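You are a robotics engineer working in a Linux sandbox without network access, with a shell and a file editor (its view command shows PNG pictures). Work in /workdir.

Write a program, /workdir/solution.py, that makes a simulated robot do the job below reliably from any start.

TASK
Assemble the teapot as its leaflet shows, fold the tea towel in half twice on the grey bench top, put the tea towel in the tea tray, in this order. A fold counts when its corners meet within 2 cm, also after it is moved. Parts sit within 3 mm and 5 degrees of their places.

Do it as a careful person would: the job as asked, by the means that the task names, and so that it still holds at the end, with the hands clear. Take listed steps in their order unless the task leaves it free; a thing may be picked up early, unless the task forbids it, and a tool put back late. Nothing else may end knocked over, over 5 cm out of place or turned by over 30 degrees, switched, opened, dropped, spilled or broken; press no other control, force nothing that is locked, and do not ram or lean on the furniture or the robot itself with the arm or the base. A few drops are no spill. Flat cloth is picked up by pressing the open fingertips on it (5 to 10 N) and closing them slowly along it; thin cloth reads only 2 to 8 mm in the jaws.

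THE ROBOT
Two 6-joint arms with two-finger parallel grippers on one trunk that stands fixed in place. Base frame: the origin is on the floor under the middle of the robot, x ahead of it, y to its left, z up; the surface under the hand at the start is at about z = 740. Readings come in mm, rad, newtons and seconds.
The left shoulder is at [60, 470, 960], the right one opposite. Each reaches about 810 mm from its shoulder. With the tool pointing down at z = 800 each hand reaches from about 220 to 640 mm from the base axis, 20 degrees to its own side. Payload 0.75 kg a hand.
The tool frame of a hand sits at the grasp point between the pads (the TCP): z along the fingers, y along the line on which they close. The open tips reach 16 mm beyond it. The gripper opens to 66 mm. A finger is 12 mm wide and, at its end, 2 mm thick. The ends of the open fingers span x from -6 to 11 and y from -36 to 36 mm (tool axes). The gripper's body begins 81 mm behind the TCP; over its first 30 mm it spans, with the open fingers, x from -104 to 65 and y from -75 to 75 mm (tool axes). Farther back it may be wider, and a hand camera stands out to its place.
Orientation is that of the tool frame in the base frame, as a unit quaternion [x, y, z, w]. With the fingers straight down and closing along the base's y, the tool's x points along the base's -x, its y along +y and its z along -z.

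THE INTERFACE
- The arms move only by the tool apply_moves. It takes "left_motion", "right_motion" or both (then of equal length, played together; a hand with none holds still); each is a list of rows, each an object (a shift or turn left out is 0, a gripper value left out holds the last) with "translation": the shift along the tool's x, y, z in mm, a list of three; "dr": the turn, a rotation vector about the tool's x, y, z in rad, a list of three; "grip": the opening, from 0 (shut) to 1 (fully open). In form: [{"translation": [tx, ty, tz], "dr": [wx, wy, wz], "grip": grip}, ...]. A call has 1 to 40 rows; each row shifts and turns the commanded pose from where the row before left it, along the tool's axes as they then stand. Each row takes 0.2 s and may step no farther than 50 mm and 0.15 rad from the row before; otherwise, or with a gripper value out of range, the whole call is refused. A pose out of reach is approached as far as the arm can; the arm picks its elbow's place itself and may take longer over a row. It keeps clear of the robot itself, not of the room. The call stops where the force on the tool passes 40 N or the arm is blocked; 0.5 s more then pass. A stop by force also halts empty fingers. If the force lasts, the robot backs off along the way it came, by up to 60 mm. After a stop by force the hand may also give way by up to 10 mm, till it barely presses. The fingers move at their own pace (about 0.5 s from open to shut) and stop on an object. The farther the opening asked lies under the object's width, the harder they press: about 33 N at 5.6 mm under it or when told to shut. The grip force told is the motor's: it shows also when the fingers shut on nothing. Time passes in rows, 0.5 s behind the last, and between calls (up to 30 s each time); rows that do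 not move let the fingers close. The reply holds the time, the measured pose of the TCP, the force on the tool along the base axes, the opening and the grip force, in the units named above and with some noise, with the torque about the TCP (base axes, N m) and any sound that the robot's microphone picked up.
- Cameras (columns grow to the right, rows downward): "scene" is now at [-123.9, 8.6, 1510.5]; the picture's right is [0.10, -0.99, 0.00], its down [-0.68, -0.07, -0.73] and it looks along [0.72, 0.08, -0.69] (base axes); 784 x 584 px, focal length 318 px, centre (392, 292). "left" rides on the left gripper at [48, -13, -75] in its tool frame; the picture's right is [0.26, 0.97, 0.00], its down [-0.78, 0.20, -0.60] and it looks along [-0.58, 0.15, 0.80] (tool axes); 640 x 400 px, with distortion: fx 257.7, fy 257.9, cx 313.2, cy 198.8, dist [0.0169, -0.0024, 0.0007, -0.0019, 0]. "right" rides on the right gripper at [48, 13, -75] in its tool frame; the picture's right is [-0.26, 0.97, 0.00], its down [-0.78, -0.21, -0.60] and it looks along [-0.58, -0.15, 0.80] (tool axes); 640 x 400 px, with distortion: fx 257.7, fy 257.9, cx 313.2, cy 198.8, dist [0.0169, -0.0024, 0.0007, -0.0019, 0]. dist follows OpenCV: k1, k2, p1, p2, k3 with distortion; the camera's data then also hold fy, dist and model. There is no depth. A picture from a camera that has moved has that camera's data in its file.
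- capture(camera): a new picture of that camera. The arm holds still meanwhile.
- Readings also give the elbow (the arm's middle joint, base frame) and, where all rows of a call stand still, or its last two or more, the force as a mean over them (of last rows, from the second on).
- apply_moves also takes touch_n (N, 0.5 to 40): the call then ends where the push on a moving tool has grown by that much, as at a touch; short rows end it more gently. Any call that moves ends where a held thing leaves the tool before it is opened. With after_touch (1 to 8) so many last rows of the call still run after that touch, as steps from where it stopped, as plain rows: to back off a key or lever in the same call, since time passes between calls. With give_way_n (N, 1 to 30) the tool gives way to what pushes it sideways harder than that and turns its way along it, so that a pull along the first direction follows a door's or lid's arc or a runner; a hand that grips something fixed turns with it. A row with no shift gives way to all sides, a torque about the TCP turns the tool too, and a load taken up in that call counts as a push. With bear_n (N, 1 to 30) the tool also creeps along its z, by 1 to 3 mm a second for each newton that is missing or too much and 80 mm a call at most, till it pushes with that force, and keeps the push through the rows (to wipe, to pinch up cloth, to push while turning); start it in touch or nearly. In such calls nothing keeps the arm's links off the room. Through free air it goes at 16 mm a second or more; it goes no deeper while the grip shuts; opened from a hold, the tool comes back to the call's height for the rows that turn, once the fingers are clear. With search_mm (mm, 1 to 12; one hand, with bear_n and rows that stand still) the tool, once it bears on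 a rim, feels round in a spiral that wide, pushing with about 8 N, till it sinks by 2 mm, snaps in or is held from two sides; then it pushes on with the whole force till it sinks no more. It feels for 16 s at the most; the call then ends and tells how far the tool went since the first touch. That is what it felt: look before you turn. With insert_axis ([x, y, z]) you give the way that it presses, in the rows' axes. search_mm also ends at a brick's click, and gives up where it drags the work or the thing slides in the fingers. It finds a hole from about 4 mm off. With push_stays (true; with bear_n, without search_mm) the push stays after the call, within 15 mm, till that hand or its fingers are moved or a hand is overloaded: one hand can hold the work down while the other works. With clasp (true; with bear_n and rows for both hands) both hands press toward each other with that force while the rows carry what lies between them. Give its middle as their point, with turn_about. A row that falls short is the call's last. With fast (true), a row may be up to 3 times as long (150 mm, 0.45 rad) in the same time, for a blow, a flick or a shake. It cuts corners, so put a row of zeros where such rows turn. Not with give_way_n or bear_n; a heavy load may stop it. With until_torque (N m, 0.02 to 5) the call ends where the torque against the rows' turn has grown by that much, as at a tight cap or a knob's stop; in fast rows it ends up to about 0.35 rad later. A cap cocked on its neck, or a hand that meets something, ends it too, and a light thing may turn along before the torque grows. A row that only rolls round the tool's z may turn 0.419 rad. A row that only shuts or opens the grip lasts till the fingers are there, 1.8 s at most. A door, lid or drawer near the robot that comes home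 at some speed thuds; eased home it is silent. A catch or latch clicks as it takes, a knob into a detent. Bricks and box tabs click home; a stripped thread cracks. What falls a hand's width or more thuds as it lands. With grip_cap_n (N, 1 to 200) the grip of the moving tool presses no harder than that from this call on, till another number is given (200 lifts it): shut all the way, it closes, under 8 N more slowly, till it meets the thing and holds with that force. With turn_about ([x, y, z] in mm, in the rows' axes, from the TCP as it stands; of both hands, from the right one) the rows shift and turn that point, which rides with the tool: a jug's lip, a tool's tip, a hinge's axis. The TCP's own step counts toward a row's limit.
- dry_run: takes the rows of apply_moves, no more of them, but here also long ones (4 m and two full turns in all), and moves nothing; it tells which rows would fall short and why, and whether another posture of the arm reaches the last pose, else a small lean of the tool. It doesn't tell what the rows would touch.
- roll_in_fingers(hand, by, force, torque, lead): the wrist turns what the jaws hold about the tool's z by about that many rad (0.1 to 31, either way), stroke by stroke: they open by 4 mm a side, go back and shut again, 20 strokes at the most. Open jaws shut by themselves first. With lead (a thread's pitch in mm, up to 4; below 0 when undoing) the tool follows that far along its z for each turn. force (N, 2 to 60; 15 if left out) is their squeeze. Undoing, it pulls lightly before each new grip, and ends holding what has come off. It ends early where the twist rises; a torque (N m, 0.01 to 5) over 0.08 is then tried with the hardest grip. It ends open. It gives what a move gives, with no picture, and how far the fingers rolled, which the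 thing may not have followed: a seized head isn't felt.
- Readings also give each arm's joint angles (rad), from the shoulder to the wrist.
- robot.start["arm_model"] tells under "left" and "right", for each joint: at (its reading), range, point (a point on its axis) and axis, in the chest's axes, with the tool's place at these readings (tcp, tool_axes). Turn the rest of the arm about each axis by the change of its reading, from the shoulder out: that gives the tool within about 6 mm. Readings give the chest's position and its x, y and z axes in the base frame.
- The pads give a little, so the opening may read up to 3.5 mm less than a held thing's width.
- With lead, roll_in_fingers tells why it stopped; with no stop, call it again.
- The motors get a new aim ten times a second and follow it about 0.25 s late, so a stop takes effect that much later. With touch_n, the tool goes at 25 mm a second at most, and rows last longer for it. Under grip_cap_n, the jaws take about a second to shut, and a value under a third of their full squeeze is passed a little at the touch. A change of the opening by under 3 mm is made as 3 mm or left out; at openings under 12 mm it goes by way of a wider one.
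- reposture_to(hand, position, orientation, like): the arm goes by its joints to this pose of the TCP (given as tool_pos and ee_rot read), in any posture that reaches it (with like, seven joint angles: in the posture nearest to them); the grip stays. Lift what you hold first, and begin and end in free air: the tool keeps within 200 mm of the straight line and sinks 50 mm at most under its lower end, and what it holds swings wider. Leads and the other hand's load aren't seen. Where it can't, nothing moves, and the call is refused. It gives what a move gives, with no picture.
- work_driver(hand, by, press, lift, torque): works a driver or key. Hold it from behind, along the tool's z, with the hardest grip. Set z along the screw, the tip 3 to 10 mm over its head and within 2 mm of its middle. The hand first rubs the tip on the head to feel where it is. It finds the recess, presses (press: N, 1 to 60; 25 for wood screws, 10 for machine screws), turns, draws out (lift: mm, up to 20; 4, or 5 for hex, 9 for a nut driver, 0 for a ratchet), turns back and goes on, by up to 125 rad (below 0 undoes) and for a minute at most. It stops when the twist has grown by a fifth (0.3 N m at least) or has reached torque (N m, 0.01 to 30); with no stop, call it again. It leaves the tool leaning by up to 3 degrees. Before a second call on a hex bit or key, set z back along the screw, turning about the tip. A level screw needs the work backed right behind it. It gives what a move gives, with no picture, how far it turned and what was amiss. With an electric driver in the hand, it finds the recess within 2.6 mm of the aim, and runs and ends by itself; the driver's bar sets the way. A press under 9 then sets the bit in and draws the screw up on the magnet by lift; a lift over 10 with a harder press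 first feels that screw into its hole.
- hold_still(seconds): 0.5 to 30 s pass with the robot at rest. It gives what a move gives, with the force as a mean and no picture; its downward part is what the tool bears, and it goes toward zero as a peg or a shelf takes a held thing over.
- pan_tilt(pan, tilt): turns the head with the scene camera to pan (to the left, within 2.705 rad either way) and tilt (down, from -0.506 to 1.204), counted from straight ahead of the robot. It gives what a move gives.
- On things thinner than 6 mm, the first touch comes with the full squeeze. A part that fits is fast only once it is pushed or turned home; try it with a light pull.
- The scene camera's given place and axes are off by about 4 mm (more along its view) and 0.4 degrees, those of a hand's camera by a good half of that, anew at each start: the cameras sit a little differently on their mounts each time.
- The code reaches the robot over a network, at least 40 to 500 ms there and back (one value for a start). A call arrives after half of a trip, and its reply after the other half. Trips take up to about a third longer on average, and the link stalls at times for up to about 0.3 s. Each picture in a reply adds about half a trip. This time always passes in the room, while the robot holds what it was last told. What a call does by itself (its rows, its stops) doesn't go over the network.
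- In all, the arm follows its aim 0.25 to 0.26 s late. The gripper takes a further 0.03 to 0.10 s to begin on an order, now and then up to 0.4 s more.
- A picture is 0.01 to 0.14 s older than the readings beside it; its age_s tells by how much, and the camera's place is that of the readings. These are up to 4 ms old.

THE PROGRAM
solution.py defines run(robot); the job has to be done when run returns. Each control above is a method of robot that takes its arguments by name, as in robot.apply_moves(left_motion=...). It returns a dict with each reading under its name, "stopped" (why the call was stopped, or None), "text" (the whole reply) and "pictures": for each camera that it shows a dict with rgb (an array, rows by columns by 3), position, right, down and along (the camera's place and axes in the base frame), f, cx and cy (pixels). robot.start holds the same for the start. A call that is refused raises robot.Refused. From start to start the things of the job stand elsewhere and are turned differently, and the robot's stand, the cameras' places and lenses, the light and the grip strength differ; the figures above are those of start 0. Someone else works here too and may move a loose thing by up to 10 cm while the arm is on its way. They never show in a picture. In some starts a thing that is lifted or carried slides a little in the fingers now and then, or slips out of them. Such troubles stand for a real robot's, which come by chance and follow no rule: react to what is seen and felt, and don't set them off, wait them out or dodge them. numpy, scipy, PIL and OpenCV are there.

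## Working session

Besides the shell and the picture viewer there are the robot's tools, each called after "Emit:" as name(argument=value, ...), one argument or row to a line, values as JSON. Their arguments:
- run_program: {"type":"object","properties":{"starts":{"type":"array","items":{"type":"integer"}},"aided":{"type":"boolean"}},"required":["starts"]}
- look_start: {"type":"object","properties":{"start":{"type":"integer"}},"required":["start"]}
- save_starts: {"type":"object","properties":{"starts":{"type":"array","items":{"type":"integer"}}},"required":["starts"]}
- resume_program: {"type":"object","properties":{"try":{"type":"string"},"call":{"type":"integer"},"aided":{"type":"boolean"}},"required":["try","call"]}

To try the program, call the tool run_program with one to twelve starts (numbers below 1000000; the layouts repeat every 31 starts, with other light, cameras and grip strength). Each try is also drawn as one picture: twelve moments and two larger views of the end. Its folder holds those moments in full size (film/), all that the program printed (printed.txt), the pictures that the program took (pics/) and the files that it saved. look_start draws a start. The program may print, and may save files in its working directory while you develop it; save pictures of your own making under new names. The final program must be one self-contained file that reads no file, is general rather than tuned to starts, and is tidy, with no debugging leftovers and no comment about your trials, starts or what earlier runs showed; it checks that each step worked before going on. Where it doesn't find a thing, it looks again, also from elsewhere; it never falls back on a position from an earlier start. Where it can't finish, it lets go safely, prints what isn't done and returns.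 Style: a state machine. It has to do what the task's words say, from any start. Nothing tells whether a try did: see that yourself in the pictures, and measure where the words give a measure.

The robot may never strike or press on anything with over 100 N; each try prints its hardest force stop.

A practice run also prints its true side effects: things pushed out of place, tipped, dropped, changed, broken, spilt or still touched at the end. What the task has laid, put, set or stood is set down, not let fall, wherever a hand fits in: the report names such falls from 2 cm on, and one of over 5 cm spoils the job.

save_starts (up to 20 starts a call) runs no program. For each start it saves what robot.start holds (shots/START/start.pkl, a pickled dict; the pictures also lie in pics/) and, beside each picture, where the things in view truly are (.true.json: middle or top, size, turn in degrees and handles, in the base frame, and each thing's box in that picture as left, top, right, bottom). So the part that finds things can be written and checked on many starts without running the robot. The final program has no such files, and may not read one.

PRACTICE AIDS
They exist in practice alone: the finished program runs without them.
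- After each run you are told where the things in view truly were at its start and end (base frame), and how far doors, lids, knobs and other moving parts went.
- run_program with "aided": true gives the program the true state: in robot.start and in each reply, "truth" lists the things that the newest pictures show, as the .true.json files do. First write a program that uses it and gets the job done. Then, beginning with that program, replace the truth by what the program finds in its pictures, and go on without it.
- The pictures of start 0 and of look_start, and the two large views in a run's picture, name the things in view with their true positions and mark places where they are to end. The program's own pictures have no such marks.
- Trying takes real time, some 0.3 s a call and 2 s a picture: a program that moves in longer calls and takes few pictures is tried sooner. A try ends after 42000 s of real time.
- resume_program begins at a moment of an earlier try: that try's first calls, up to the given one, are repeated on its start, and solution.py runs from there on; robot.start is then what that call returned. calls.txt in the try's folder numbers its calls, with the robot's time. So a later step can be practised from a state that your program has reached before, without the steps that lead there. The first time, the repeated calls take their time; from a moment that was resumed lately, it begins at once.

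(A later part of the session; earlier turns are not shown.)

```bash
cd /workdir && ls && wc -l src/* dev/*.py && cat build.py && cat dev/mk.sh dev/last.sh && cat dev/f1.py
```

```text
build.py
dev
log.txt
pics
runs
shots
solution.py
src
start0
tab.py
    62 src/00_head.py
   226 src/10_arm.py
   130 src/20_view.py
   203 src/30_parts.py
    65 src/40_calib.py
   164 src/50_bench.py
    39 src/60_grasp.py
   109 src/70_worker.py
   231 src/75_assembly.py
    77 src/80_cloth.py
   136 src/82_handwork.py
   205 src/85_folding.py
    13 dev/asm.py
   168 dev/ba.py
    20 dev/benches.py
     7 dev/c1.py
    20 dev/c2.py
    23 dev/c3.py
    16 dev/c4.py
    13 dev/c5.py
    28 dev/c6.py
     1 dev/c7.py
    20 dev/c8.py
    15 dev/c9.py
    18 dev/cal_t.py
    17 dev/cal_u.py
    23 dev/cam.py
   118 dev/cl.py
    51 dev/cloth1.py
     8 dev/clr_t.py
    24 dev/col.py
     9 dev/crop.py
     6 dev/d1.py
    94 dev/dbg.py
    24 dev/errfit.py
    14 dev/f1.py
    29 dev/fing1.py
    89 dev/fing2.py
    28 dev/fit_t.py
    10 dev/guard.py
     6 dev/h1.py
    18 dev/hand_t.py
    10 dev/hold_s.py
    15 dev/hold_t.py
    22 dev/kin.py
    22 dev/kin2.py
    26 dev/kin3.py
    22 dev/kin4.py
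    13 dev/lay.py
    30 dev/lib0.py
    58 dev/lib1.py
    23 dev/m1.py
    15 dev/m2.py
    10 dev/m3.py
    10 dev/m4.py
     8 dev/m5.py
     7 dev/m6.py
    15 dev/m7.py
    11 dev/m8.py
    20 dev/m9.py
    13 dev/mark.py
    22 dev/mark_t.py
    13 dev/mont.py
    21 dev/ov.py
    22 dev/plan_t.py
    23 dev/plot.py
    74 dev/prof.py
     8 dev/rep.py
    10 dev/scan_t.py
    14 dev/seat_t.py
    10 dev/sheet.py
  1763 dev/sol.py
    11 dev/stiff.py
    28 dev/survey0.py
    11 dev/t1.py
    18 dev/t2.py
    21 dev/vw.py
  4996 total
import sys,glob
# build.py final | dev [main file]
mode=sys.argv[1];out=[]
files=sorted(glob.glob('src/*.py'))
for f in files:
    s=open(f).read()
    if mode=='final': s=''.join(l for l in s.splitlines(True) if '#DBG' not in l)
    out.append(s.rstrip('\n')+'\n')
    if mode!='final' and f.endswith('00_head.py'): out.append(open('dev/dbg.py').read())
if len(sys.argv)>3:
    import pickle,base64
    out.append('STATES=%r\n'%base64.b64encode(pickle.dumps([pickle.load(open(f,'rb')) for f in sys.argv[3:]])))
if len(sys.argv)>2: out.append(open(sys.argv[2]).read())
open('dev/sol.py' if mode=='lib' else 'solution.py','w').write('\n\n'.join(out))
cat dev/guard.py dev/$1.py > /tmp/main.py; shift; python build.py dev /tmp/main.py ${@:-runs/014_start25/state349.pkl}
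python solution.py
d=$(ls -d runs/* | tail -1); echo $d; cut -c1-${W:-300} $d/log.txt | sed 's/array//g; s/{}//; s/ d03.*d13 [0-9]*//; s/  */ /g'; cat $d/printed.txt | tail -5; rm -f /tmp/m.png; python 2>/dev/null dev/mont.py /tmp/m.png ${1:-4} ${2:-0.6} 0 $d/s[0-9]*.png
def see(w,angle,size,name):
    if length(w.left.pose[0]-w.right.pose[0])<300: w.together({a:(a.pose[0]+[0,a.sign*60,60],a.pose[1]) for a in w.arms})
    w.grip(w.arms,66);w.park(*w.arms);c,fill=enclosing(towel_outline(w.scene_view()),angle);dbg('SEE',c.middle,c.angle/DEG,np.array(c.size),fill);dbg_snap(w,'scene',name);dbg_state(w)
    return c._replace(size=size)
def bring(w,c,goal):
    for _ in range(3):
        if length(c.middle-goal.middle)<15 and abs(wrap(c.angle-goal.angle))<5*DEG: break
        Handwork(w).slide(c,goal);c=see(w,c.angle+wrap(goal.angle-c.angle)*.6,c.size,'slid')
    return c
def run(robot):
    w=Worker(Spy(robot));dbg_restore(w)
    c=see(w,-np.pi/2,FLAT,'flat');c=see(w,FirstFold(w).run(c).angle,STRIP,'strip')
    f=SecondFold(w);goal,pk=f.places();c=bring(w,c,goal);f.take(c);dbg_state(w);c=see(w,f.lay(pk).angle,PACKET,'packet')
    t=Tow(w);c=bring(w,c,t.place());c=see(w,t.run(c).angle,PACKET,'end');dbg(t.berth)
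```

```bash
cd /workdir && cat src/00_head.py src/10_arm.py src/20_view.py
```

```text
"""Assemble the teapot, fold the tea towel twice and lay it in the tea tray.

Lengths are in mm and angles in rad, in the robot's base frame unless said otherwise.
"""
from collections import namedtuple
from itertools import product, takewhile

import cv2
import numpy as np
from scipy.optimize import least_squares
from scipy.spatial import cKDTree
from scipy.spatial.transform import Rotation

DEG = np.pi / 180
BENCH = 740.0
UP = np.array([0.0, 0.0, 1.0])


class StepFailed(Exception):
    """A step did not come out as it should."""


def rot(vector):
    return Rotation.from_rotvec(vector).as_matrix()


def rot_y(angle):
    c, s = np.cos(angle), np.sin(angle)
    return np.array([[c, 0, s], [0, 1, 0], [-s, 0, c]])


def rot_z(angle):
    c, s = np.cos(angle), np.sin(angle)
    return np.array([[c, -s, 0], [s, c, 0], [0, 0, 1]])


def rotvec(matrix):
    return Rotation.from_matrix(matrix).as_rotvec()


def length(vector):
    return np.linalg.norm(vector, axis=-1)


def unit(vector):
    return vector / (length(vector)[..., None] + 1e-12)


def at_height(point, z):
    return np.array([point[0], point[1], z], float)


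def bearing(vector):
    return np.arctan2(vector[1], vector[0])


def direction(angle):
    return np.array([np.cos(angle), np.sin(angle), 0.0])


def wrap(angle, period=2 * np.pi):
    return (angle + period / 2) % period - period / 2
# ---------------------------------------------------------------- arms

UPPER_ARM, FOREARM, HAND = 305.85, 300.0, 199.7
MAX_OPENING = 66.0
FINGERTIP = np.array([3.5, 0.0, 16.0])
TOOL_DOWN = np.diag([-1.0, 1.0, -1.0])
CAMERA_MOUNT = {"left": ([47.72, -12.53, -76.33], [-0.5437, -0.4186, 1.2640]),
                "right": ([48.93, 12.48, -74.88], [-0.4482, -0.5821, 1.7588])}


class Arm:
    """Kinematics, calibration and friction state of one arm. A pose is (point, axes)."""

    def __init__(self, side):
        self.side = side
        self.sign = 1 if side == "left" else -1
        self.shoulder = self.given_shoulder = np.array([60.0, 470.0 * self.sign, 960.0])
        self.stand = np.eye(3)      # how the arm is tilted on its shoulder
        self.mount = (np.array(CAMERA_MOUNT[side][0]), rot(CAMERA_MOUNT[side][1]))
        self.joints = np.zeros(6)   # as the motors read them
        self.offset = np.zeros(6)   # true angle minus reading
        self.slack = np.zeros(6)    # where each aim stands in its friction band, -1 to 1
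        self.opening = MAX_OPENING
        self.force = self.moment = np.zeros(3)

    def chain(self, q):
        """Elbow, wrist, TCP and tool axes at the joint angles q."""
        upper = self.stand @ rot_z(q[0]) @ rot_y(q[1])
        fore = upper @ rot_y(q[2])
        axes = fore @ rot_z(q[3]) @ rot_y(q[4]) @ rot_z(q[5])
        elbow = self.shoulder + UPPER_ARM * upper[:, 2]
        wrist = elbow + FOREARM * fore[:, 2]
        return elbow, wrist, wrist + HAND * axes[:, 2], axes

    def forward(self, q):
        return self.chain(q)[2:]

    def inverse(self, pose):
        return self.angles((pose[0] - self.shoulder) @ self.stand, self.stand.T @ pose[1])

    @staticmethod
    def angles(point, axes):
        """The joint angles for a pose given in the shoulder's frame."""
        wrist = point - HAND * axes[:, 2]
        cosine = (wrist @ wrist - UPPER_ARM ** 2 - FOREARM ** 2) / (2 * UPPER_ARM * FOREARM)
        elbow = np.arccos(np.clip(cosine, -1, 1))
        waist = bearing(wrist)
        shoulder = (np.arctan2(length(wrist[:2]), wrist[2])
                    - np.arctan2(FOREARM * np.sin(elbow), UPPER_ARM + FOREARM * np.cos(elbow)))
        rest = (rot_z(waist) @ rot_y(shoulder + elbow)).T @ axes
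        twist = wrap(np.arctan2(rest[1, 2], rest[0, 2]), np.pi)
        rest = rot_z(-twist) @ rest
        return np.array([waist, shoulder, elbow, twist,
                         np.arctan2(rest[0, 2], rest[2, 2]), np.arctan2(rest[1, 0], rest[1, 1])])

    def reaches(self, pose):
        """Whether the pose keeps clear of the joints' ends and of a straight elbow or wrist."""
        q = self.inverse(pose) / DEG
        return q[1] < 77 and 28 < q[2] < 158 and length((pose[0] - self.shoulder)[:2]) > 165 and abs(q[3]) < 75 and 12 < q[4] < 115 and abs(q[5]) < 166

    @property
    def pose(self):
        return self.forward(self.joints + self.offset)

    def facing(self, point, lean=0.0, roll=0.0):
        """Tool axes pointing down at a point, leaning away from the shoulder."""
        return rot_z(bearing(point - self.shoulder)) @ rot_y(-lean) @ rot_z(roll) @ TOOL_DOWN

    @staticmethod
    def friction(q):
        """Sag under gravity and half the width of the friction band, for each joint."""
        fore, hand = np.sin(q[1] + q[2]), np.sin(q[1] + q[2] + q[4])
        load = np.sin(q[1]) + 0.76 * fore + 0.19 * hand
        sag = np.array([0, 14.2 * load, 9.2 * fore, 0, 5.2 * hand, 0])
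        band = np.array([2.2, 4.3 + 6.6 * abs(load), 5.5, 2.1, 2.6, 2.1])
        return sag / 1000, band / 1000

    def aim(self, q, slack):
        sag, band = self.friction(q)
        return q - sag + slack * band

    def aims(self, path):
        """Joint aims that take the tool along the path, beginning with the present aim."""
        q, slack = self.joints, self.slack
        aims = [self.aim(q, slack)]
        for index, pose in enumerate(path):
            goal = self.inverse(pose) - self.offset
            ahead = np.clip(slack + (goal - q) / 0.0005, -1, 1)
            if index == 0:
                aims.append(self.aim(q, slack + 0.8 * (ahead - slack)))
            q, slack = goal, ahead
            aims.append(self.aim(q, slack))
        return np.array(aims)

    def read(self, reply, aim=None):
        """Take in the readings, and work out where the last aim stands in the friction band."""
        side = self.side
        axes = Rotation.from_quat(reply[side + "_ee_rot"]).as_matrix()
        self.joints = self.angles(reply[side + "_tool_pos"] - self.given_shoulder, axes)
        self.opening = reply[side + "_gripper_width"]
        self.force = np.array(reply[side + "_ft_force"])
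        self.moment = np.array(reply[side + "_moment"])
        if aim is not None:
            sag, band = self.friction(self.joints)
            self.slack = np.clip((aim - self.joints + sag) / band, -1, 1)

    def line(self, goal, step=30.0, start=None, count=None):
        """Poses along a straight line; the hand turns the way that its wrist allows."""
        point, axes = start = start or self.pose
        change = self.inverse(goal) - self.inverse(start)
        yaw = rotvec(goal[1] @ axes.T)[2]
        yaw += 2 * np.pi * np.round((change[0] - change[5] - yaw) / (2 * np.pi))
        rest = rotvec(rot_z(-yaw) @ goal[1] @ axes.T)
        turn = abs(yaw) + length(rest)
        count = count or int(np.ceil(max(length(goal[0] - point) / step, turn / min(0.12, step / 150), 1)))
        return [(point + (goal[0] - point) * t, rot_z(yaw * t) @ rot(rest * t) @ axes)
                for t in np.arange(1, count + 1) / count]


def tips_of(pose):
    return pose[0] + pose[1] @ FINGERTIP


def tips_at(point, axes):
    return point - axes @ FINGERTIP, axes


def raised(pose, height):
    return pose[0] + height * UP, pose[1]


def rows_between(poses):
    return [{"translation": (a[1].T @ (b[0] - a[0])).tolist(), "dr": rotvec(a[1].T @ b[1]).tolist()}
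            for a, b in zip(poses, poses[1:])]


class Rig:
    """The robot's motions, in true poses."""

    def __init__(self, robot):
        self.robot = robot
        self.left, self.right = self.arms = Arm("left"), Arm("right")
        for arm in self.arms:
            arm.read(robot.start)

    def play(self, rows, aims=None, **options):
        """One call of apply_moves. Returns whether it ended at a touch that was asked for."""
        reply = self.robot.apply_moves(**{arm.side + "_motion": rows[arm] for arm in rows}, **options)
        dbg_reply(reply, rows, options)  #DBG
        stopped = reply["stopped"]
        for arm in self.arms:
            arm.read(reply, (aims or {}).get(arm))
            if stopped and arm in rows:
                arm.read(reply, arm.joints)
        if stopped and "as much as was asked" not in stopped:
            raise StepFailed(stopped)
        return bool(stopped)

    def follow(self, paths, rest=2, **options):
        """Move the arms together along paths of equal length, then let them come to rest."""
        aims = {arm: arm.aims(path) for arm, path in paths.items()}
        parts = 1
        for arm in aims:
            rows = rows_between([arm.forward(q) for q in aims[arm]])
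            parts = np.maximum(parts, [max(length(np.array(row["translation"])) / 46,
                                           length(np.array(row["dr"])) / 0.14) for row in rows])
        rows = {}
        for arm, coarse in aims.items():
            fine = [coarse[0]]
            for a, b, n in zip(coarse, coarse[1:], np.ceil(parts).astype(int)):
                fine += [a + (b - a) * (k + 1) / n for k in range(n)]
            aims[arm] = fine[1:] + fine[-1:] * rest
            rows[arm] = rows_between([arm.forward(q) for q in fine]) + [{}] * rest
        for first in range(0, len(rows[arm]), 40):
            batch = slice(first, first + 40)
            if self.play({arm: rows[arm][batch] for arm in rows},
                         {arm: aims[arm][batch][-1] for arm in rows}, **options):
                return True
        return False

    def move(self, arm, *poses, step=30.0, **options):
        """Move one arm in straight lines through the poses."""
        path = [arm.pose]
        for pose in poses:
            path += arm.line(pose, step, path[-1])
        return self.follow({arm: path[1:]}, **options)

    def together(self, *goals, step=30.0):
        """Move the arms in step through the goals, each of which holds a pose for every arm."""
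        paths = {arm: [arm.pose] for arm in goals[0]}
        for goal in goals:
            count = max(len(arm.line(goal[arm], step, path[-1])) for arm, path in paths.items())
            for arm, path in paths.items():
                path += arm.line(goal[arm], start=path[-1], count=count)
        self.follow({arm: path[1:] for arm, path in paths.items()})

    def shift(self, arm, by, **options):
        point, axes = arm.pose
        return self.move(arm, (point + by, axes), **options)

    def settle(self, arm, pose, tolerance=1.0, step=15.0):
        """Move to the pose and correct until the readings agree with it."""
        for _ in range(5):
            if length(arm.pose[0] - pose[0]) < tolerance:
                break
            self.move(arm, pose, step=step)

    def press(self, arms, force):
        """Sink in short steps until each hand pushes down with this force; the arms are stiffer close in."""
        for _ in range(14):
            steps = {arm: -UP * max(length((arm.pose[0] - arm.shoulder)[:2]) / 280, 1.2)
                     for arm in arms if arm.force[2] < force}
            if not steps:
                return
            self.play({arm: [{"translation": (step @ arm.pose[1]).tolist()}, {}, {}] for arm, step in steps.items()})
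        raise StepFailed("the fingers found nothing to press on")

    def stroke(self, shifts, openings):
        """Shift each hand evenly while its jaws go through these openings."""
        self.play({arm: [{"translation": (shift @ arm.pose[1] / len(openings)).tolist(), "grip": opening / MAX_OPENING}
                         for opening in openings] + [{}, {}] for arm, shift in shifts.items()})

    def grip(self, arms, *openings, **options):
        """Take the jaws through these openings, in mm."""
        rows = [{"grip": float(np.clip(opening / MAX_OPENING, 0, 1))} for opening in openings] + [{}]
        self.play({arm: rows for arm in arms}, **options)
# ---------------------------------------------------------------- pictures

# A finger's edges as the hand camera sees them, and its hull; y counts outward from its pad.
FINGER_EDGES = np.array([[[7.3, 0.0, 15.6], [1.3, -0.1, 15.5]],
                         [[-1.8, 0.2, 12.5], [-22.26, 5.91, -43.5]],
                         [[9.44, 2.83, 13.5], [15.83, 16.83, -18.5]]])
FINGER_HULLS = [np.array([[9.3, 0, 15.6], [-0.7, 0, 15.6], [9.3, 2.5, 15.6], [-28, 7, -58], [19, 24, -35],
                          [5, 34, -62]]),
                np.array([[19, 8, -31], [21, 23, -33], [17, 34, -35], [8, 44, -46], [-25, 60, -66], [-25, 20, -66]])]


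def on_fingers(points, opening):
    """Points of one finger, placed on both in the tool frame."""
    return [(points + [0, opening / 2, 0]) * [1, sign, 1] for sign in (1, -1)]


class View:
    """A picture with the pose of its camera; a hand's picture follows that arm's calibration."""

    def __init__(self, picture, arm=None, joints=None):
        self.rgb = picture["rgb"]
        self.focal = np.array([picture["f"], picture.get("fy", picture["f"])])
        self.centre = np.array([picture["cx"], picture["cy"]])
        self.distortion = np.array(picture.get("dist", np.zeros(5)), float)
        self.arm = arm
        hidden = np.pad(np.zeros(np.subtract(self.rgb.shape[:2], 2), np.uint8), 1, constant_values=1)
        if arm:
            self.joints = arm.joints if joints is None else joints
            self.follow_arm()
            for hull in FINGER_HULLS:
                for points in on_fingers(hull, arm.opening):
                    pixels = self.lens((points - arm.mount[0]) @ arm.mount[1]).astype(np.int32)
                    cv2.fillConvexPoly(hidden, cv2.convexHull(pixels), 1)
        else:
            axes = np.column_stack([picture[key] for key in ("right", "down", "along")])
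            self.given = np.array(picture["position"], float), rot(rotvec(axes))
            self.correct(np.zeros(6))
        self.clear = cv2.dilate(hidden, np.ones((9, 9))) == 0
        self.smooth = cv2.GaussianBlur(self.rgb.astype(np.float32) + 25, (0, 0), 0.7)
        self.tone = np.log(self.smooth)
        slope = cv2.Sobel(self.tone, -1, 1, 0) + 1j * cv2.Sobel(self.tone, -1, 0, 1)
        # The direction across the edges at each pixel, as a complex number with its angle doubled.
        self.grain = (slope ** 2).sum(2) / ((abs(slope) ** 2).sum(2) + 0.05)
        # Lightness, red over green and green over blue, each against the bare bench.
        self.colour = (self.tone - self.bench_tone()) @ np.float32([[1 / 3, 1, 0], [1 / 3, -1, 1], [1 / 3, 0, -1]])

    def follow_arm(self):
        point, axes = self.tool = self.arm.forward(self.joints + self.arm.offset)
        self.eye, self.axes = point + axes @ self.arm.mount[0], axes @ self.arm.mount[1]

    def correct(self, error):
        """Shift and turn the scene camera from its given pose, along its own axes."""
        point, axes = self.given
        self.error, self.eye, self.axes = error, point + axes @ error[:3], axes @ rot(error[3:])

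    def lens(self, points):
        """Pixels of points given in the camera's frame."""
        k1, k2, p1, p2, _ = self.distortion
        x, y = np.moveaxis(points[..., :2] / np.maximum(points[..., 2:], 1), -1, 0)
        r2 = np.minimum(x * x + y * y, 4)
        gain = 1 + k1 * r2 + k2 * r2 * r2 + np.clip(2 * p1 * y + 2 * p2 * x, -0.1, 0.1)
        return np.stack([x * gain + p2 * r2, y * gain + p1 * r2], -1) * self.focal + self.centre

    def project(self, points):
        return self.lens((points - self.eye) @ self.axes)

    def cast(self, pixel, z):
        """The point at height z that a pixel shows."""
        ideal = cv2.undistortPoints(((pixel - self.centre) / self.focal).reshape(1, 1, 2), np.eye(3), self.distortion)
        ray = self.axes @ np.append(ideal, 1)
        return self.eye + ray * (z - self.eye[2]) / min(ray[2], -0.05)

    def sample(self, image, pixels):
        x, y = np.moveaxis(np.rint(pixels).astype(int), -1, 0)
        return image[np.clip(y, 0, image.shape[0] - 1), np.clip(x, 0, image.shape[1] - 1)]

    def shows(self, points):
        return self.sample(self.clear, self.project(points))

    def bench_tone(self):
        pixels = self.project(np.mgrid[260:880:10, -480:560:10, BENCH:BENCH + 1].reshape(3, -1).T)
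        tones = self.sample(self.tone, pixels[self.sample(self.clear, pixels)])
        grey = tones[abs(tones[:, 0] - tones[:, 1] - 0.05) < 0.2]
        return np.median(grey if len(grey) > 20 else self.tone[self.clear], axis=0)

    def nearest_edges(self, pixels, normals, reach):
        """How far along each normal the likeliest edge lies, and its weight from 0 to 1."""
        steps = np.arange(-reach - 1, reach + 1.01, 0.5)
        shades = 0
        for side in (-1, 0, 1):
            spots = (pixels + side * normals[:, ::-1] * [1, -1])[:, None] + normals[:, None] * steps[:, None]
            shades += cv2.remap(self.smooth, spots.astype(np.float32), None, cv2.INTER_CUBIC,
                                borderMode=cv2.BORDER_REPLICATE)
        slope = length((shades[:, 2:] - shades[:, :-2]) / shades.mean(1, keepdims=True))
        before, peak, after, steps = slope[:, :-2], slope[:, 1:-1], slope[:, 2:], steps[2:-2]
        merit = np.sqrt(peak) * ((peak >= before) & (peak > after)) * np.exp(-(steps / reach) ** 2)
        best = np.arange(len(pixels)), merit.argmax(1)
        fine = 0.25 * (after - before)[best] / ((2 * peak - before - after)[best] + 1e-9)
        return steps[best[1]] + np.clip(fine, -0.5, 0.5), np.minimum(peak[best] / 0.1, 1) * (merit[best] > 0)


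def normals_of(pixels, ahead):
    return unit((ahead - pixels)[:, ::-1] * [1, -1])


def calibrate_mount(arm, pictures):
    """Find where the camera sits on the hand from the fingers, which stay put in all its pictures."""
    view = View({**pictures[0], "rgb": np.mean([picture["rgb"] for picture in pictures], axis=0)}, arm)
    start, end = np.concatenate(on_fingers(FINGER_EDGES, arm.opening)).transpose(1, 0, 2)
    shares = np.linspace(0, 1, 14)[:, None, None]
    points, ahead = [(start + (end - start) * t).reshape(-1, 3) for t in (shares, shares + 0.01)]
    place, axes = arm.mount

    def mount(change):
        return place + 2 * change[:3], rot(0.25 * DEG * change[3:]) @ axes

    def project(spots, change):
        return view.lens((spots - mount(change)[0]) @ mount(change)[1])

    change = np.zeros(6)
    for reach in (22, 10, 4, 2):
        pixels = project(points, change)
        normals = normals_of(pixels, project(ahead, change))
        gaps, weights = view.nearest_edges(pixels, normals, reach)
        weights *= ((pixels > 3) & (pixels < np.array(view.rgb.shape[1::-1]) - 4)).all(1)
        change = least_squares(
            lambda c: np.append((((project(points, c) - pixels) * normals).sum(1) - gaps) * weights, 0.3 * c),
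            change, loss="soft_l1", f_scale=0.15 * reach).x
    dbg("mount", arm.side, change, np.median(abs(gaps)))  #DBG
    arm.mount = mount(change)
```

```bash
cd /workdir && cat src/80_cloth.py src/82_handwork.py
```

```text
# ---------------------------------------------------------------- seeing the towel

FLAT, STRIP, PACKET = (402.0, 282.0), (402.0, 134.0), (196.0, 136.0)


class Cloth(namedtuple("Cloth", "middle angle size")):
    """The towel as a rectangle. Seen along its angle, the first crease is its left side, the second its near end."""

    @property
    def along(self):
        return direction(self.angle)

    @property
    def across(self):
        return direction(self.angle + np.pi / 2)

    def point(self, along, across, height=0.0):
        return self.middle + along * self.along + across * self.across + height * UP

    def corner(self, along, across):
        return self.point(along * self.size[0] / 2, across * self.size[1] / 2)

    def shifted(self, by):
        return self._replace(middle=self.middle + at_height(by, 0))

    def clearance(self, points):
        """The distance to the nearest of the points; below zero where one lies under the cloth."""
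        beyond = abs((points - self.middle) @ rot_z(self.angle))[:, :2] - np.array(self.size) / 2
        return (length(np.maximum(beyond, 0)) + np.minimum(beyond.max(1), 0)).min()


def redness(view, points):
    """How much the towel's red shows at a grid of points, from -1 to 1, and 0 where they are hidden."""
    shade = cv2.remap(view.colour[..., 1] - view.colour[..., 2], view.project(points).astype(np.float32), None,
                      cv2.INTER_LINEAR)
    return (np.clip(shade / 0.25 - 1, -1, 1) * view.shows(points)).astype(np.float32)


def towel_outline(view):
    """Points round the largest patch of the towel's colour on the bench."""
    grid = np.mgrid[200:900:2, -680:680:2, BENCH + 4:BENCH + 5][..., 0].transpose(1, 2, 0)
    red = cv2.morphologyEx((redness(view, grid) > 0.2).astype(np.uint8), cv2.MORPH_OPEN, np.ones((3, 3)))
    outlines = cv2.findContours(cv2.morphologyEx(red, cv2.MORPH_CLOSE, np.ones((27, 27))), cv2.RETR_EXTERNAL,
                                cv2.CHAIN_APPROX_NONE)[0]
    if not outlines:
        raise StepFailed("the tea towel is not to be seen")
    columns, rows = max(outlines, key=cv2.contourArea)[:, 0].T
    return grid[rows, columns]


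def enclosing(outline, angle):
    """The smallest rectangle round an outline, facing the nearer way to this angle, and how much of it is filled."""
    points = outline[:, :2].astype(np.float32)
    middle, sides, turn = cv2.minAreaRect(points)
    turn = (turn + 90 * (sides[0] < sides[1])) * DEG
    cloth = Cloth(at_height(middle, BENCH + CLOTH), angle + wrap(turn - angle, np.pi), (max(sides), min(sides)))
    return cloth, cv2.contourArea(points) / (np.prod(sides) + 1)


def find_corner(view, cloth, along, across, reach=30, height=1.0, turns=(0,)):
    """The cloth moved so that this corner of it lies where the picture shows it."""
    deep, wide, margin = 20, 45, 12
    wedge = np.pad(np.ones((deep, wide), np.float32), (margin, 0), constant_values=-1)
    steps = np.mgrid[-reach - margin:reach + deep, -reach - margin:reach + wide].transpose(1, 2, 0) + 0.5
    found = []
    for turn in turns:
        turned = cloth._replace(angle=cloth.angle + turn)
        inward = np.array([-along * turned.along, -across * turned.across])
        red = redness(view, cloth.corner(along, across) + height * UP + steps @ inward)
        _, merit, _, spot = cv2.minMaxLoc(cv2.matchTemplate(red, wedge, cv2.TM_CCORR) / wedge.size)
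        corner = cloth.corner(along, across) + (np.array(spot[::-1]) - reach) @ inward
        found.append((merit, turned.shifted(corner - turned.corner(along, across))))
    merit, best = max(found, key=lambda each: each[0])
    dbg_corner(merit, best, cloth, along, across)  #DBG
    if merit < 0.55:
        raise StepFailed("a corner of the tea towel is not where it was")
    return best
# ---------------------------------------------------------------- handling the towel

def pressing(point, axes):
    """The pose with the fingertips' lower corners at a point."""
    return tips_at(point + 6 * abs(axes[2, 0]) * UP, axes)


def leeway(arm, poses, opening, obstacles):
    """The least room round the hand in these poses; below zero if one is out of reach."""
    if not all(map(arm.reaches, poses)):
        return -100.0
    return min(room(arm, pose, opening, obstacles) for pose in poses)


def first_ample(options, measure, ample):
    """The first option that measures this much, or else the best of them."""
    best = -np.inf, None
    for option in options:
        value = measure(option)
        if value > best[0]:
            best = value, option
        if value >= ample:
            break
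    return best


def glide(cloth, goal, footprints):
    """The places that the cloth passes on its way to the goal, bowed so as to keep clear of things."""
    shift, turn = goal.middle - cloth.middle, wrap(goal.angle - cloth.angle)
    shares = np.linspace(0, 1, int(max(length(shift) / 25, abs(turn) / 0.15)) + 2)

    def way(bow):
        return [Cloth(cloth.middle + shift * t + bow * 4 * t * (1 - t), cloth.angle + turn * t, cloth.size)
                for t in shares]

    return way(max(np.mgrid[-100:101:20, -100:101:20, 0:1].reshape(3, -1).T, key=lambda bow: sum(
        min(place.clearance(footprints), 25) for place in way(bow)) - length(bow) / 10))


class Handwork:
    """Pressing, sliding and pinching cloth."""

    SPREAD = 60

    def __init__(self, worker):
        self.worker, self.bench = worker, worker.bench

    def look_at(self, arm, pose, points):
        """A picture from near this pose, taken where the fingers do not hide the points."""
        view, obstacles = self.worker.hand_view(arm), self.bench.obstacles()
        points = np.concatenate([point + SQUARE * [size, size, 0] for point in points for size in (10, 30)])
        ahead = unit(at_height(-pose[1][:, 0], 0))

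        def shown(pose):
            share = view.shows(view.tool[0] + (points - pose[0]) @ pose[1] @ view.tool[1].T).mean()
            return share + min(leeway(arm, [pose], arm.opening, obstacles) / 15 - 1, 0)

        poses = ((pose[0] + far * ahead + high * UP, pose[1]) for high in (0, 40) for far in (0, 25, 50, 75, -25))
        self.worker.travel(arm, first_ample(poses, shown, 1)[1])
        return self.worker.hand_view(arm)

    def press(self, poses):
        self.worker.together({arm: raised(pose, 15) for arm, pose in poses.items()}, step=12)
        self.worker.together({arm: raised(pose, 1.5) for arm, pose in poses.items()}, step=3)
        self.worker.press(list(poses), 7)
        dbg("pressed", [(a.pose[0] - p[0], a.force) for a, p in poses.items()])  #DBG

    def shut(self, arms, steps, drift=0.0):
        """Close the jaws slowly on the cloth. drift: how much of their travel the hand follows sideways."""
        gap = max(arm.opening for arm in arms)
        try:
            self.worker.stroke({arm: drift * gap * arm.pose[1][:, 1] for arm in arms}, np.linspace(gap, 0, steps + 1)[1:])
        except StepFailed:
            pass    # Cloth that buckles between the closing jaws stops the call as a lost thing would.
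        self.worker.grip(arms, 0, grip_cap_n=200)
        dbg("shut", [a.opening for a in arms], dbg_true("towel"))  #DBG
        self.check_hold(arms)

    @staticmethod
    def check_hold(arms):
        if not all(0.8 < arm.opening < 10 for arm in arms):
            raise StepFailed("the tea towel is not in the fingers")

    def pinch(self, poses):
        self.press(poses)
        self.shut(list(poses), int(max(arm.opening for arm in poses) / 3.2))

    def stroke_on(self, arm, places, spots):
        """The poses in which a hand presses on one spot of the cloth and goes with it as far as it can."""
        obstacles, halfway = self.bench.obstacles(), places[len(places) // 2]

        def poses(spot, turn):
            lean = 0
            for place in places:
                heading = bearing(halfway.point(spot, 0) - arm.shoulder) + turn * DEG + place.angle - halfway.angle
                for lean in range(lean, 46, 5):
                    pose = pressing(place.point(spot, 0), tool_axes(heading, lean * DEG))
                    if arm.reaches(raised(pose, 50)) and leeway(arm, [pose], self.SPREAD, obstacles) > 15:
                        yield pose
                        break
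                else:
                    return

        return first_ample((list(poses(spot, turn)) for spot in spots for turn in sorted(range(-105, 106, 15), key=abs)),
                           len, len(places))[1]

    def strokes(self, cloth, goal):
        """Each hand's poses for sliding the cloth. The strip would kink under one hand, the open towel is pulled."""
        left, right = arms = self.worker.arms
        places = glide(cloth, goal, self.bench.footprints())
        if cloth.size == STRIP:
            pairs = zip(self.stroke_on(left, places, (-120, -150, -90)), self.stroke_on(right, places, (110, 90, 70)))
            apart = takewhile(lambda pair: room(left, pair[0], self.SPREAD, hand_points(pair[1], self.SPREAD)) > 12, pairs)
            strokes = dict(zip(arms, zip(*apart)))
        else:
            lead = np.sign((goal.middle - cloth.middle) @ cloth.along)
            spots = (130 * lead, 90 * lead, 50 * lead) if cloth.size == FLAT else (0, -30, 30)
            strokes = dict([max(((arm, self.stroke_on(arm, places, spots)) for arm in arms[::-1]), key=lambda each: len(each[1]))])
        dbg("slide", [(a.side, len(p)) for a, p in strokes.items()], len(places), goal.middle, goal.angle / DEG, min([p.clearance(self.bench.footprints()) for p in places[1:]]))  #DBG
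        if not strokes or min(map(len, strokes.values())) < 2:
            raise StepFailed("no hand can slide the tea towel")
        return strokes, places[min(map(len, strokes.values())) - 1]

    def slide(self, cloth, goal):
        """Push the cloth toward the goal under open fingertips, as far as one stroke goes; returns where that is."""
        worker = self.worker
        strokes, reached = self.strokes(cloth, goal)
        worker.grip(list(strokes), self.SPREAD)
        for arm, poses in strokes.items():
            worker.travel(arm, raised(poses[0], 45))
        self.press({arm: poses[0] for arm, poses in strokes.items()})
        paths = [[raised(pose, arm.pose[0][2] - poses[0][0][2]) for pose in poses[1:]] for arm, poses in strokes.items()]
        worker.together(*(dict(zip(strokes, poses)) for poses in zip(*paths)), step=10)
        dbg("slid", [(a.force, a.pose[0] - p[-1][0]) for a, p in strokes.items()])  #DBG
        worker.together({arm: raised(arm.pose, 50) for arm in strokes}, step=12)
        return reached
```

```bash
cd /workdir && cat src/85_folding.py
```

```text
# ---------------------------------------------------------------- folding the towel

class FirstFold(Handwork):
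    """Both hands pinch the middles of the short edges, lift the towel so that it hangs doubled, and lay it down."""

    GAP, HANG = 48, 117

    def grasp(self, arm, cloth):
        """The hand's pose at its end of the towel, leaning or farther in where things stand close."""
        obstacles = self.bench.obstacles()
        poses = (pressing(cloth.point(-arm.sign * (FLAT[0] / 2 - inside), 0),
                          tool_axes(cloth.angle + np.pi * (arm.sign < 0), lean * DEG))
                 for inside in (15, 22, 30) for lean in ((-15, -25, -5, 5, 15) if arm.sign > 0 else (0, -10, 10, -20, 20)))
        gap, pose = first_ample(poses, lambda pose: leeway(arm, [pose, raised(pose, 70), raised(pose, self.HANG + 35)],
                                                           self.GAP, obstacles), 14)
        if gap < 4:
            raise StepFailed(f"the {arm.side} hand has no room at the tea towel's edge")
        return pose

    def laying(self, cloth, grasps, strip):
        """The poses of each hand for laying down the strip: in the air, at the crease and beyond it."""
        turn = rot_z(strip.angle - cloth.angle)
        return {arm: [(strip.point(0, ahead, height) + turn @ (point - cloth.middle), turn @ axes)
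                      for ahead, height in ((-100, self.HANG + 35), (-92, self.HANG + 15), (54, 6), (108, 5))]
                for arm, (point, axes) in grasps.items()}

    def place(self, cloth, grasps):
        obstacles, footprints = self.bench.obstacles(), self.bench.footprints()
        strips = [Cloth(at_height((x, cloth.middle[1] + y), BENCH + CLOTH), angle * DEG, STRIP)
                  for x in range(330, 431, 20) for y in range(-120, 121, 10) for angle in range(-90, -54, 7)]
        strips.sort(key=lambda strip: abs(strip.middle[1]) / 50 + abs(strip.middle[0] - 390) / 20 - strip.angle * 20
                    - min(strip.clearance(footprints), 35))
        gap, strip = first_ample(strips[:200], lambda strip: min(
            leeway(arm, poses, 26, obstacles) for arm, poses in self.laying(cloth, grasps, strip).items()), 16)
        dbg("strip place", gap, strip.middle, strip.angle / DEG, strip.clearance(footprints))  #DBG
        if gap < 4:
            raise StepFailed("there is no room to lay down the tea towel")
        return strip

    def run(self, cloth):
        worker, arms = self.worker, self.worker.arms
        worker.grip(arms, self.GAP, grip_cap_n=200)
        middles = []
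        for arm in arms:
            view = self.look_at(arm, raised(self.grasp(arm, cloth), 120), [cloth.corner(-arm.sign, side) for side in (1, -1)])
            middles.append(np.mean([find_corner(view, cloth, -arm.sign, side).corner(-arm.sign, side)
                                    for side in (1, -1)], axis=0))
        cloth = Cloth(np.mean(middles, axis=0), bearing(middles[1] - middles[0]), FLAT)
        grasps = {arm: self.grasp(arm, cloth) for arm in arms}
        strip = self.place(cloth, grasps)
        above, start, crease, beyond = [dict(zip(arms, poses)) for poses in zip(*self.laying(cloth, grasps, strip).values())]
        worker.together({arm: raised(grasps[arm], 60) for arm in arms}, step=20)
        self.pinch(grasps)
        dbg_snap(worker, "left right", "pinched")  #DBG
        worker.together({arm: raised(grasps[arm], self.HANG + 35) for arm in arms}, step=12)
        dbg_snap(worker, "left right", "hanging")  #DBG
        self.check_hold(arms)
        worker.together(above, step=15)
        worker.together(start, crease, step=12)
        dbg_snap(worker, "left right", "laid")  #DBG
        worker.stroke({arm: 10 * strip.across for arm in arms}, [10, 18, 26])
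        worker.together(beyond, {arm: raised(beyond[arm], 50) for arm in arms}, step=8)
        return strip


class SecondFold(Handwork):
    """The left hand lifts the near end of the crease, the right one takes both layers under it by their faces,
    and together they draw the strip closer and lay this end on the far one."""

    GAP, BITE, OVERHANG, SPAN = 44, 27, 27, 97

    @staticmethod
    def lifting(strip):
        """The left hand's poses: across the crease, with the end lifted like a tent, and let down again."""
        spot = strip.corner(-1, 1) + 17 * strip.along - 4 * strip.across + UP
        return [pressing(spot, tool_axes(strip.angle, 10 * DEG)),
                tips_at(spot - 38 * strip.across + 70 * UP, tool_axes(strip.angle, -15 * DEG, 30 * DEG)),
                tips_at(spot - 10 * strip.across + 33 * UP, tool_axes(strip.angle, -15 * DEG, 20 * DEG))]

    def scooping(self, strip):
        """The right hand's poses as its lower finger comes up to the lifted end and slides under it."""
        axes = tool_axes(strip.angle + np.pi / 2, 20 * DEG, 40 * DEG)
        spot = strip.corner(-1, -1) + 35 * strip.across - self.GAP / 2 * axes[:, 1]
        return [tips_at(spot + ahead * strip.along + height * UP, axes)
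                for ahead, height in ((-26, 45), (-22, 13), (-12, 4.5), (20, 3.5))]

    def holding(self, packet, behind, height, slant):
        """Both hands' poses with the held corners so far behind and above those that they are to meet."""
        spot = packet.corner(1, -1) - (self.BITE + behind) * packet.along + self.OVERHANG * packet.across + height * UP
        lifts = (tips_at(spot + self.SPAN * packet.across + 8 * UP, tool_axes(packet.angle, lean * DEG, 36 * DEG))
                 for lean in range(-5, 31, 5))
        return {self.worker.left: first_ample(lifts, self.worker.left.reaches, True)[1],
                self.worker.right: tips_at(spot, tool_axes(packet.angle + np.pi / 2, 20 * DEG, slant * DEG))}

    def places(self):
        """Where the strip should lie to be taken, and where the folded packet will lie."""
        left, right = self.worker.arms
        obstacles, footprints = self.bench.obstacles(), self.bench.footprints()
        pairs = []
        for angle, x, y, aside in product(range(-50, 11, 5), (370, 390, 410), range(-100, 121, 15), (0, -30, -60)):
            packet = Cloth(at_height((x, y), BENCH + CLOTH), angle * DEG, PACKET)
            strip = Cloth(packet.point(0, aside), packet.angle, STRIP)
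            strip = strip.shifted(strip.along * (350 - strip.corner(-1, -1)[0]) / strip.along[0])
            free = min(strip.clearance(footprints), packet.clearance(footprints), 30)
            pairs.append((abs(aside) / 6 + abs(y) / 20 - free, strip, packet))
        pairs.sort(key=lambda pair: pair[0])

        def measure(pair):
            _, strip, packet = pair
            ends = [self.holding(packet, 220, 210, -15), self.holding(packet, -25, 9, -25)]
            return min(leeway(left, self.lifting(strip) + [end[left] for end in ends], self.GAP, obstacles),
                       leeway(right, self.scooping(strip) + [end[right] for end in ends], self.GAP, obstacles))

        gap, (_, strip, packet) = first_ample(pairs[:600], measure, 15)
        dbg("fold place", gap, strip.middle, packet.middle, strip.angle / DEG, (strip.middle - packet.middle) @ strip.across, strip.clearance(footprints), packet.clearance(footprints))  #DBG
        if gap < 4:
            raise StepFailed("there is no room for the second fold")
        return strip, packet

    def take(self, strip):
        worker, (left, right) = self.worker, self.worker.arms
        worker.grip(worker.arms, self.GAP, grip_cap_n=200)
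        view = self.look_at(left, raised(self.lifting(strip)[0], 70), [strip.corner(-1, 1)])
        strip = find_corner(view, strip, -1, 1, height=7)
        grasp, tent, lowered = self.lifting(strip)
        worker.move(left, raised(grasp, 35), step=15)
        self.pinch({left: grasp})
        worker.move(left, raised(grasp, 8), tent, step=8)
        self.check_hold([left])
        worker.travel(right, self.scooping(strip)[0])
        strip = find_corner(worker.hand_view(right), strip, -1, -1)
        dbg_snap(worker, "right", "tent")  #DBG
        worker.move(right, *self.scooping(strip)[1:], step=5)
        dbg_snap(worker, "right", "under")  #DBG
        worker.move(left, lowered, step=8)
        self.shut([right], 8, drift=0.5)
        dbg_snap(worker, "left right", "scooped")  #DBG

    def lay(self, packet):
        worker, (left, right) = self.worker, self.worker.arms
        worker.together({arm: raised(arm.pose, 25) for arm in worker.arms}, self.holding(packet, 220, 210, -15), step=13)
        dbg_snap(worker, "scene left right", "top")  #DBG
        self.check_hold(worker.arms)
        worker.together(self.holding(packet, 175, 170, -15), self.holding(packet, 70, 85, -5), step=12)
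        packet = find_corner(worker.hand_view(right), packet, 1, -1, 50, turns=np.arange(-12, 13, 2) * DEG)
        dbg_snap(worker, "left right", "near")  #DBG
        worker.together(self.holding(packet, 28, 42, -15), self.holding(packet, 0, 9, -25), step=8)
        dbg_snap(worker, "left right", "down")  #DBG
        worker.stroke({left: 7 * left.pose[1][:, 1] + 6 * UP, right: 6 * right.pose[1][:, 1]}, [7, 14])
        dbg_snap(worker, "left right", "open")  #DBG
        worker.together({left: (left.pose[0] - 40 * left.pose[1][:, 2], left.pose[1]),
                         right: (right.pose[0] + 28 * packet.along + 25 * UP, right.pose[1])}, step=5)
        dbg_snap(worker, "left right", "free")  #DBG
        return packet


class Tow(Handwork):
    """The right hand pinches the packet's closed corner, where all its layers join, and draws it over the tray's rim."""

    GAP, INSIDE = 44, 22
    DIAGONAL = np.arctan2(PACKET[1], -PACKET[0])

    @property
    def berth(self):
        """The packet as it lies in the tray, with the closed corner at the far right."""
        tray = self.bench.tray
        return Cloth(at_height(tray.mean(0), TRAY_FLOOR + CLOTH), bearing(tray[0] - tray[1]), PACKET)

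    def holding(self, point, heading):
        """The hand's pose with its jaws at a point and closing along the heading."""
        arm, obstacles = self.worker.right, self.bench.obstacles()
        poses = (pressing(point, tool_axes(heading + np.pi / 2, lean * DEG)) for lean in (0, 10, -10, 20, 30))
        return first_ample(poses, lambda pose: leeway(arm, [raised(pose, 45)], self.GAP, obstacles), 20)

    def place(self):
        """Where the packet should lie beside the tray, with the closed corner pointing at it."""
        berth, footprints = self.berth, self.bench.footprints()
        packet = Cloth(at_height(berth.middle, BENCH + CLOTH), berth.angle + 80 * DEG - self.DIAGONAL, PACKET)
        places = (packet.shifted(berth.point(along, -aside) - packet.corner(-1, 1))
                  for aside in (140, 160, 190) for along in range(50, -80, -10))
        return first_ample(places, lambda place: place.clearance(footprints), 15)[1]

    def run(self, packet):
        worker, arm, berth = self.worker, self.worker.right, self.berth
        heading = packet.angle + self.DIAGONAL
        worker.grip([arm], self.GAP, grip_cap_n=200)
        gap, above = self.holding(packet.corner(-1, 1) + 70 * UP, heading)
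        if gap < 4:
            raise StepFailed("the right hand cannot take the folded tea towel")
        packet = find_corner(self.look_at(arm, above, [packet.corner(-1, 1)]), packet, -1, 1, height=8)
        spot = packet.corner(-1, 1) - self.INSIDE * direction(heading) + UP
        grasp = self.holding(spot, heading)[1]
        worker.move(arm, raised(grasp, 40), step=15)
        self.pinch({arm: grasp})
        near = np.clip(berth.middle[0] - 320, 0, 80)
        way = [(near, -30, 30, 80), (near, 45, 30, 95), (near / 2 - 25, 72, 28, 125), (-55, 66, 22, 140), (-80, 55, 8, 150)]
        poses = [self.holding(berth.point(*point), berth.angle + turn * DEG)[1] for *point, turn in way]
        worker.move(arm, raised(grasp, 34), *poses[:2], step=10)
        dbg_snap(worker, "scene right", "towing")  #DBG
        self.check_hold([arm])
        worker.move(arm, *poses[2:], step=10)
        dbg_snap(worker, "right", "towed")  #DBG
        worker.stroke({arm: -10 * arm.pose[1][:, 1]}, [10, 18, 26])
        worker.shift(arm, 60 * UP, step=8)
        return berth
```

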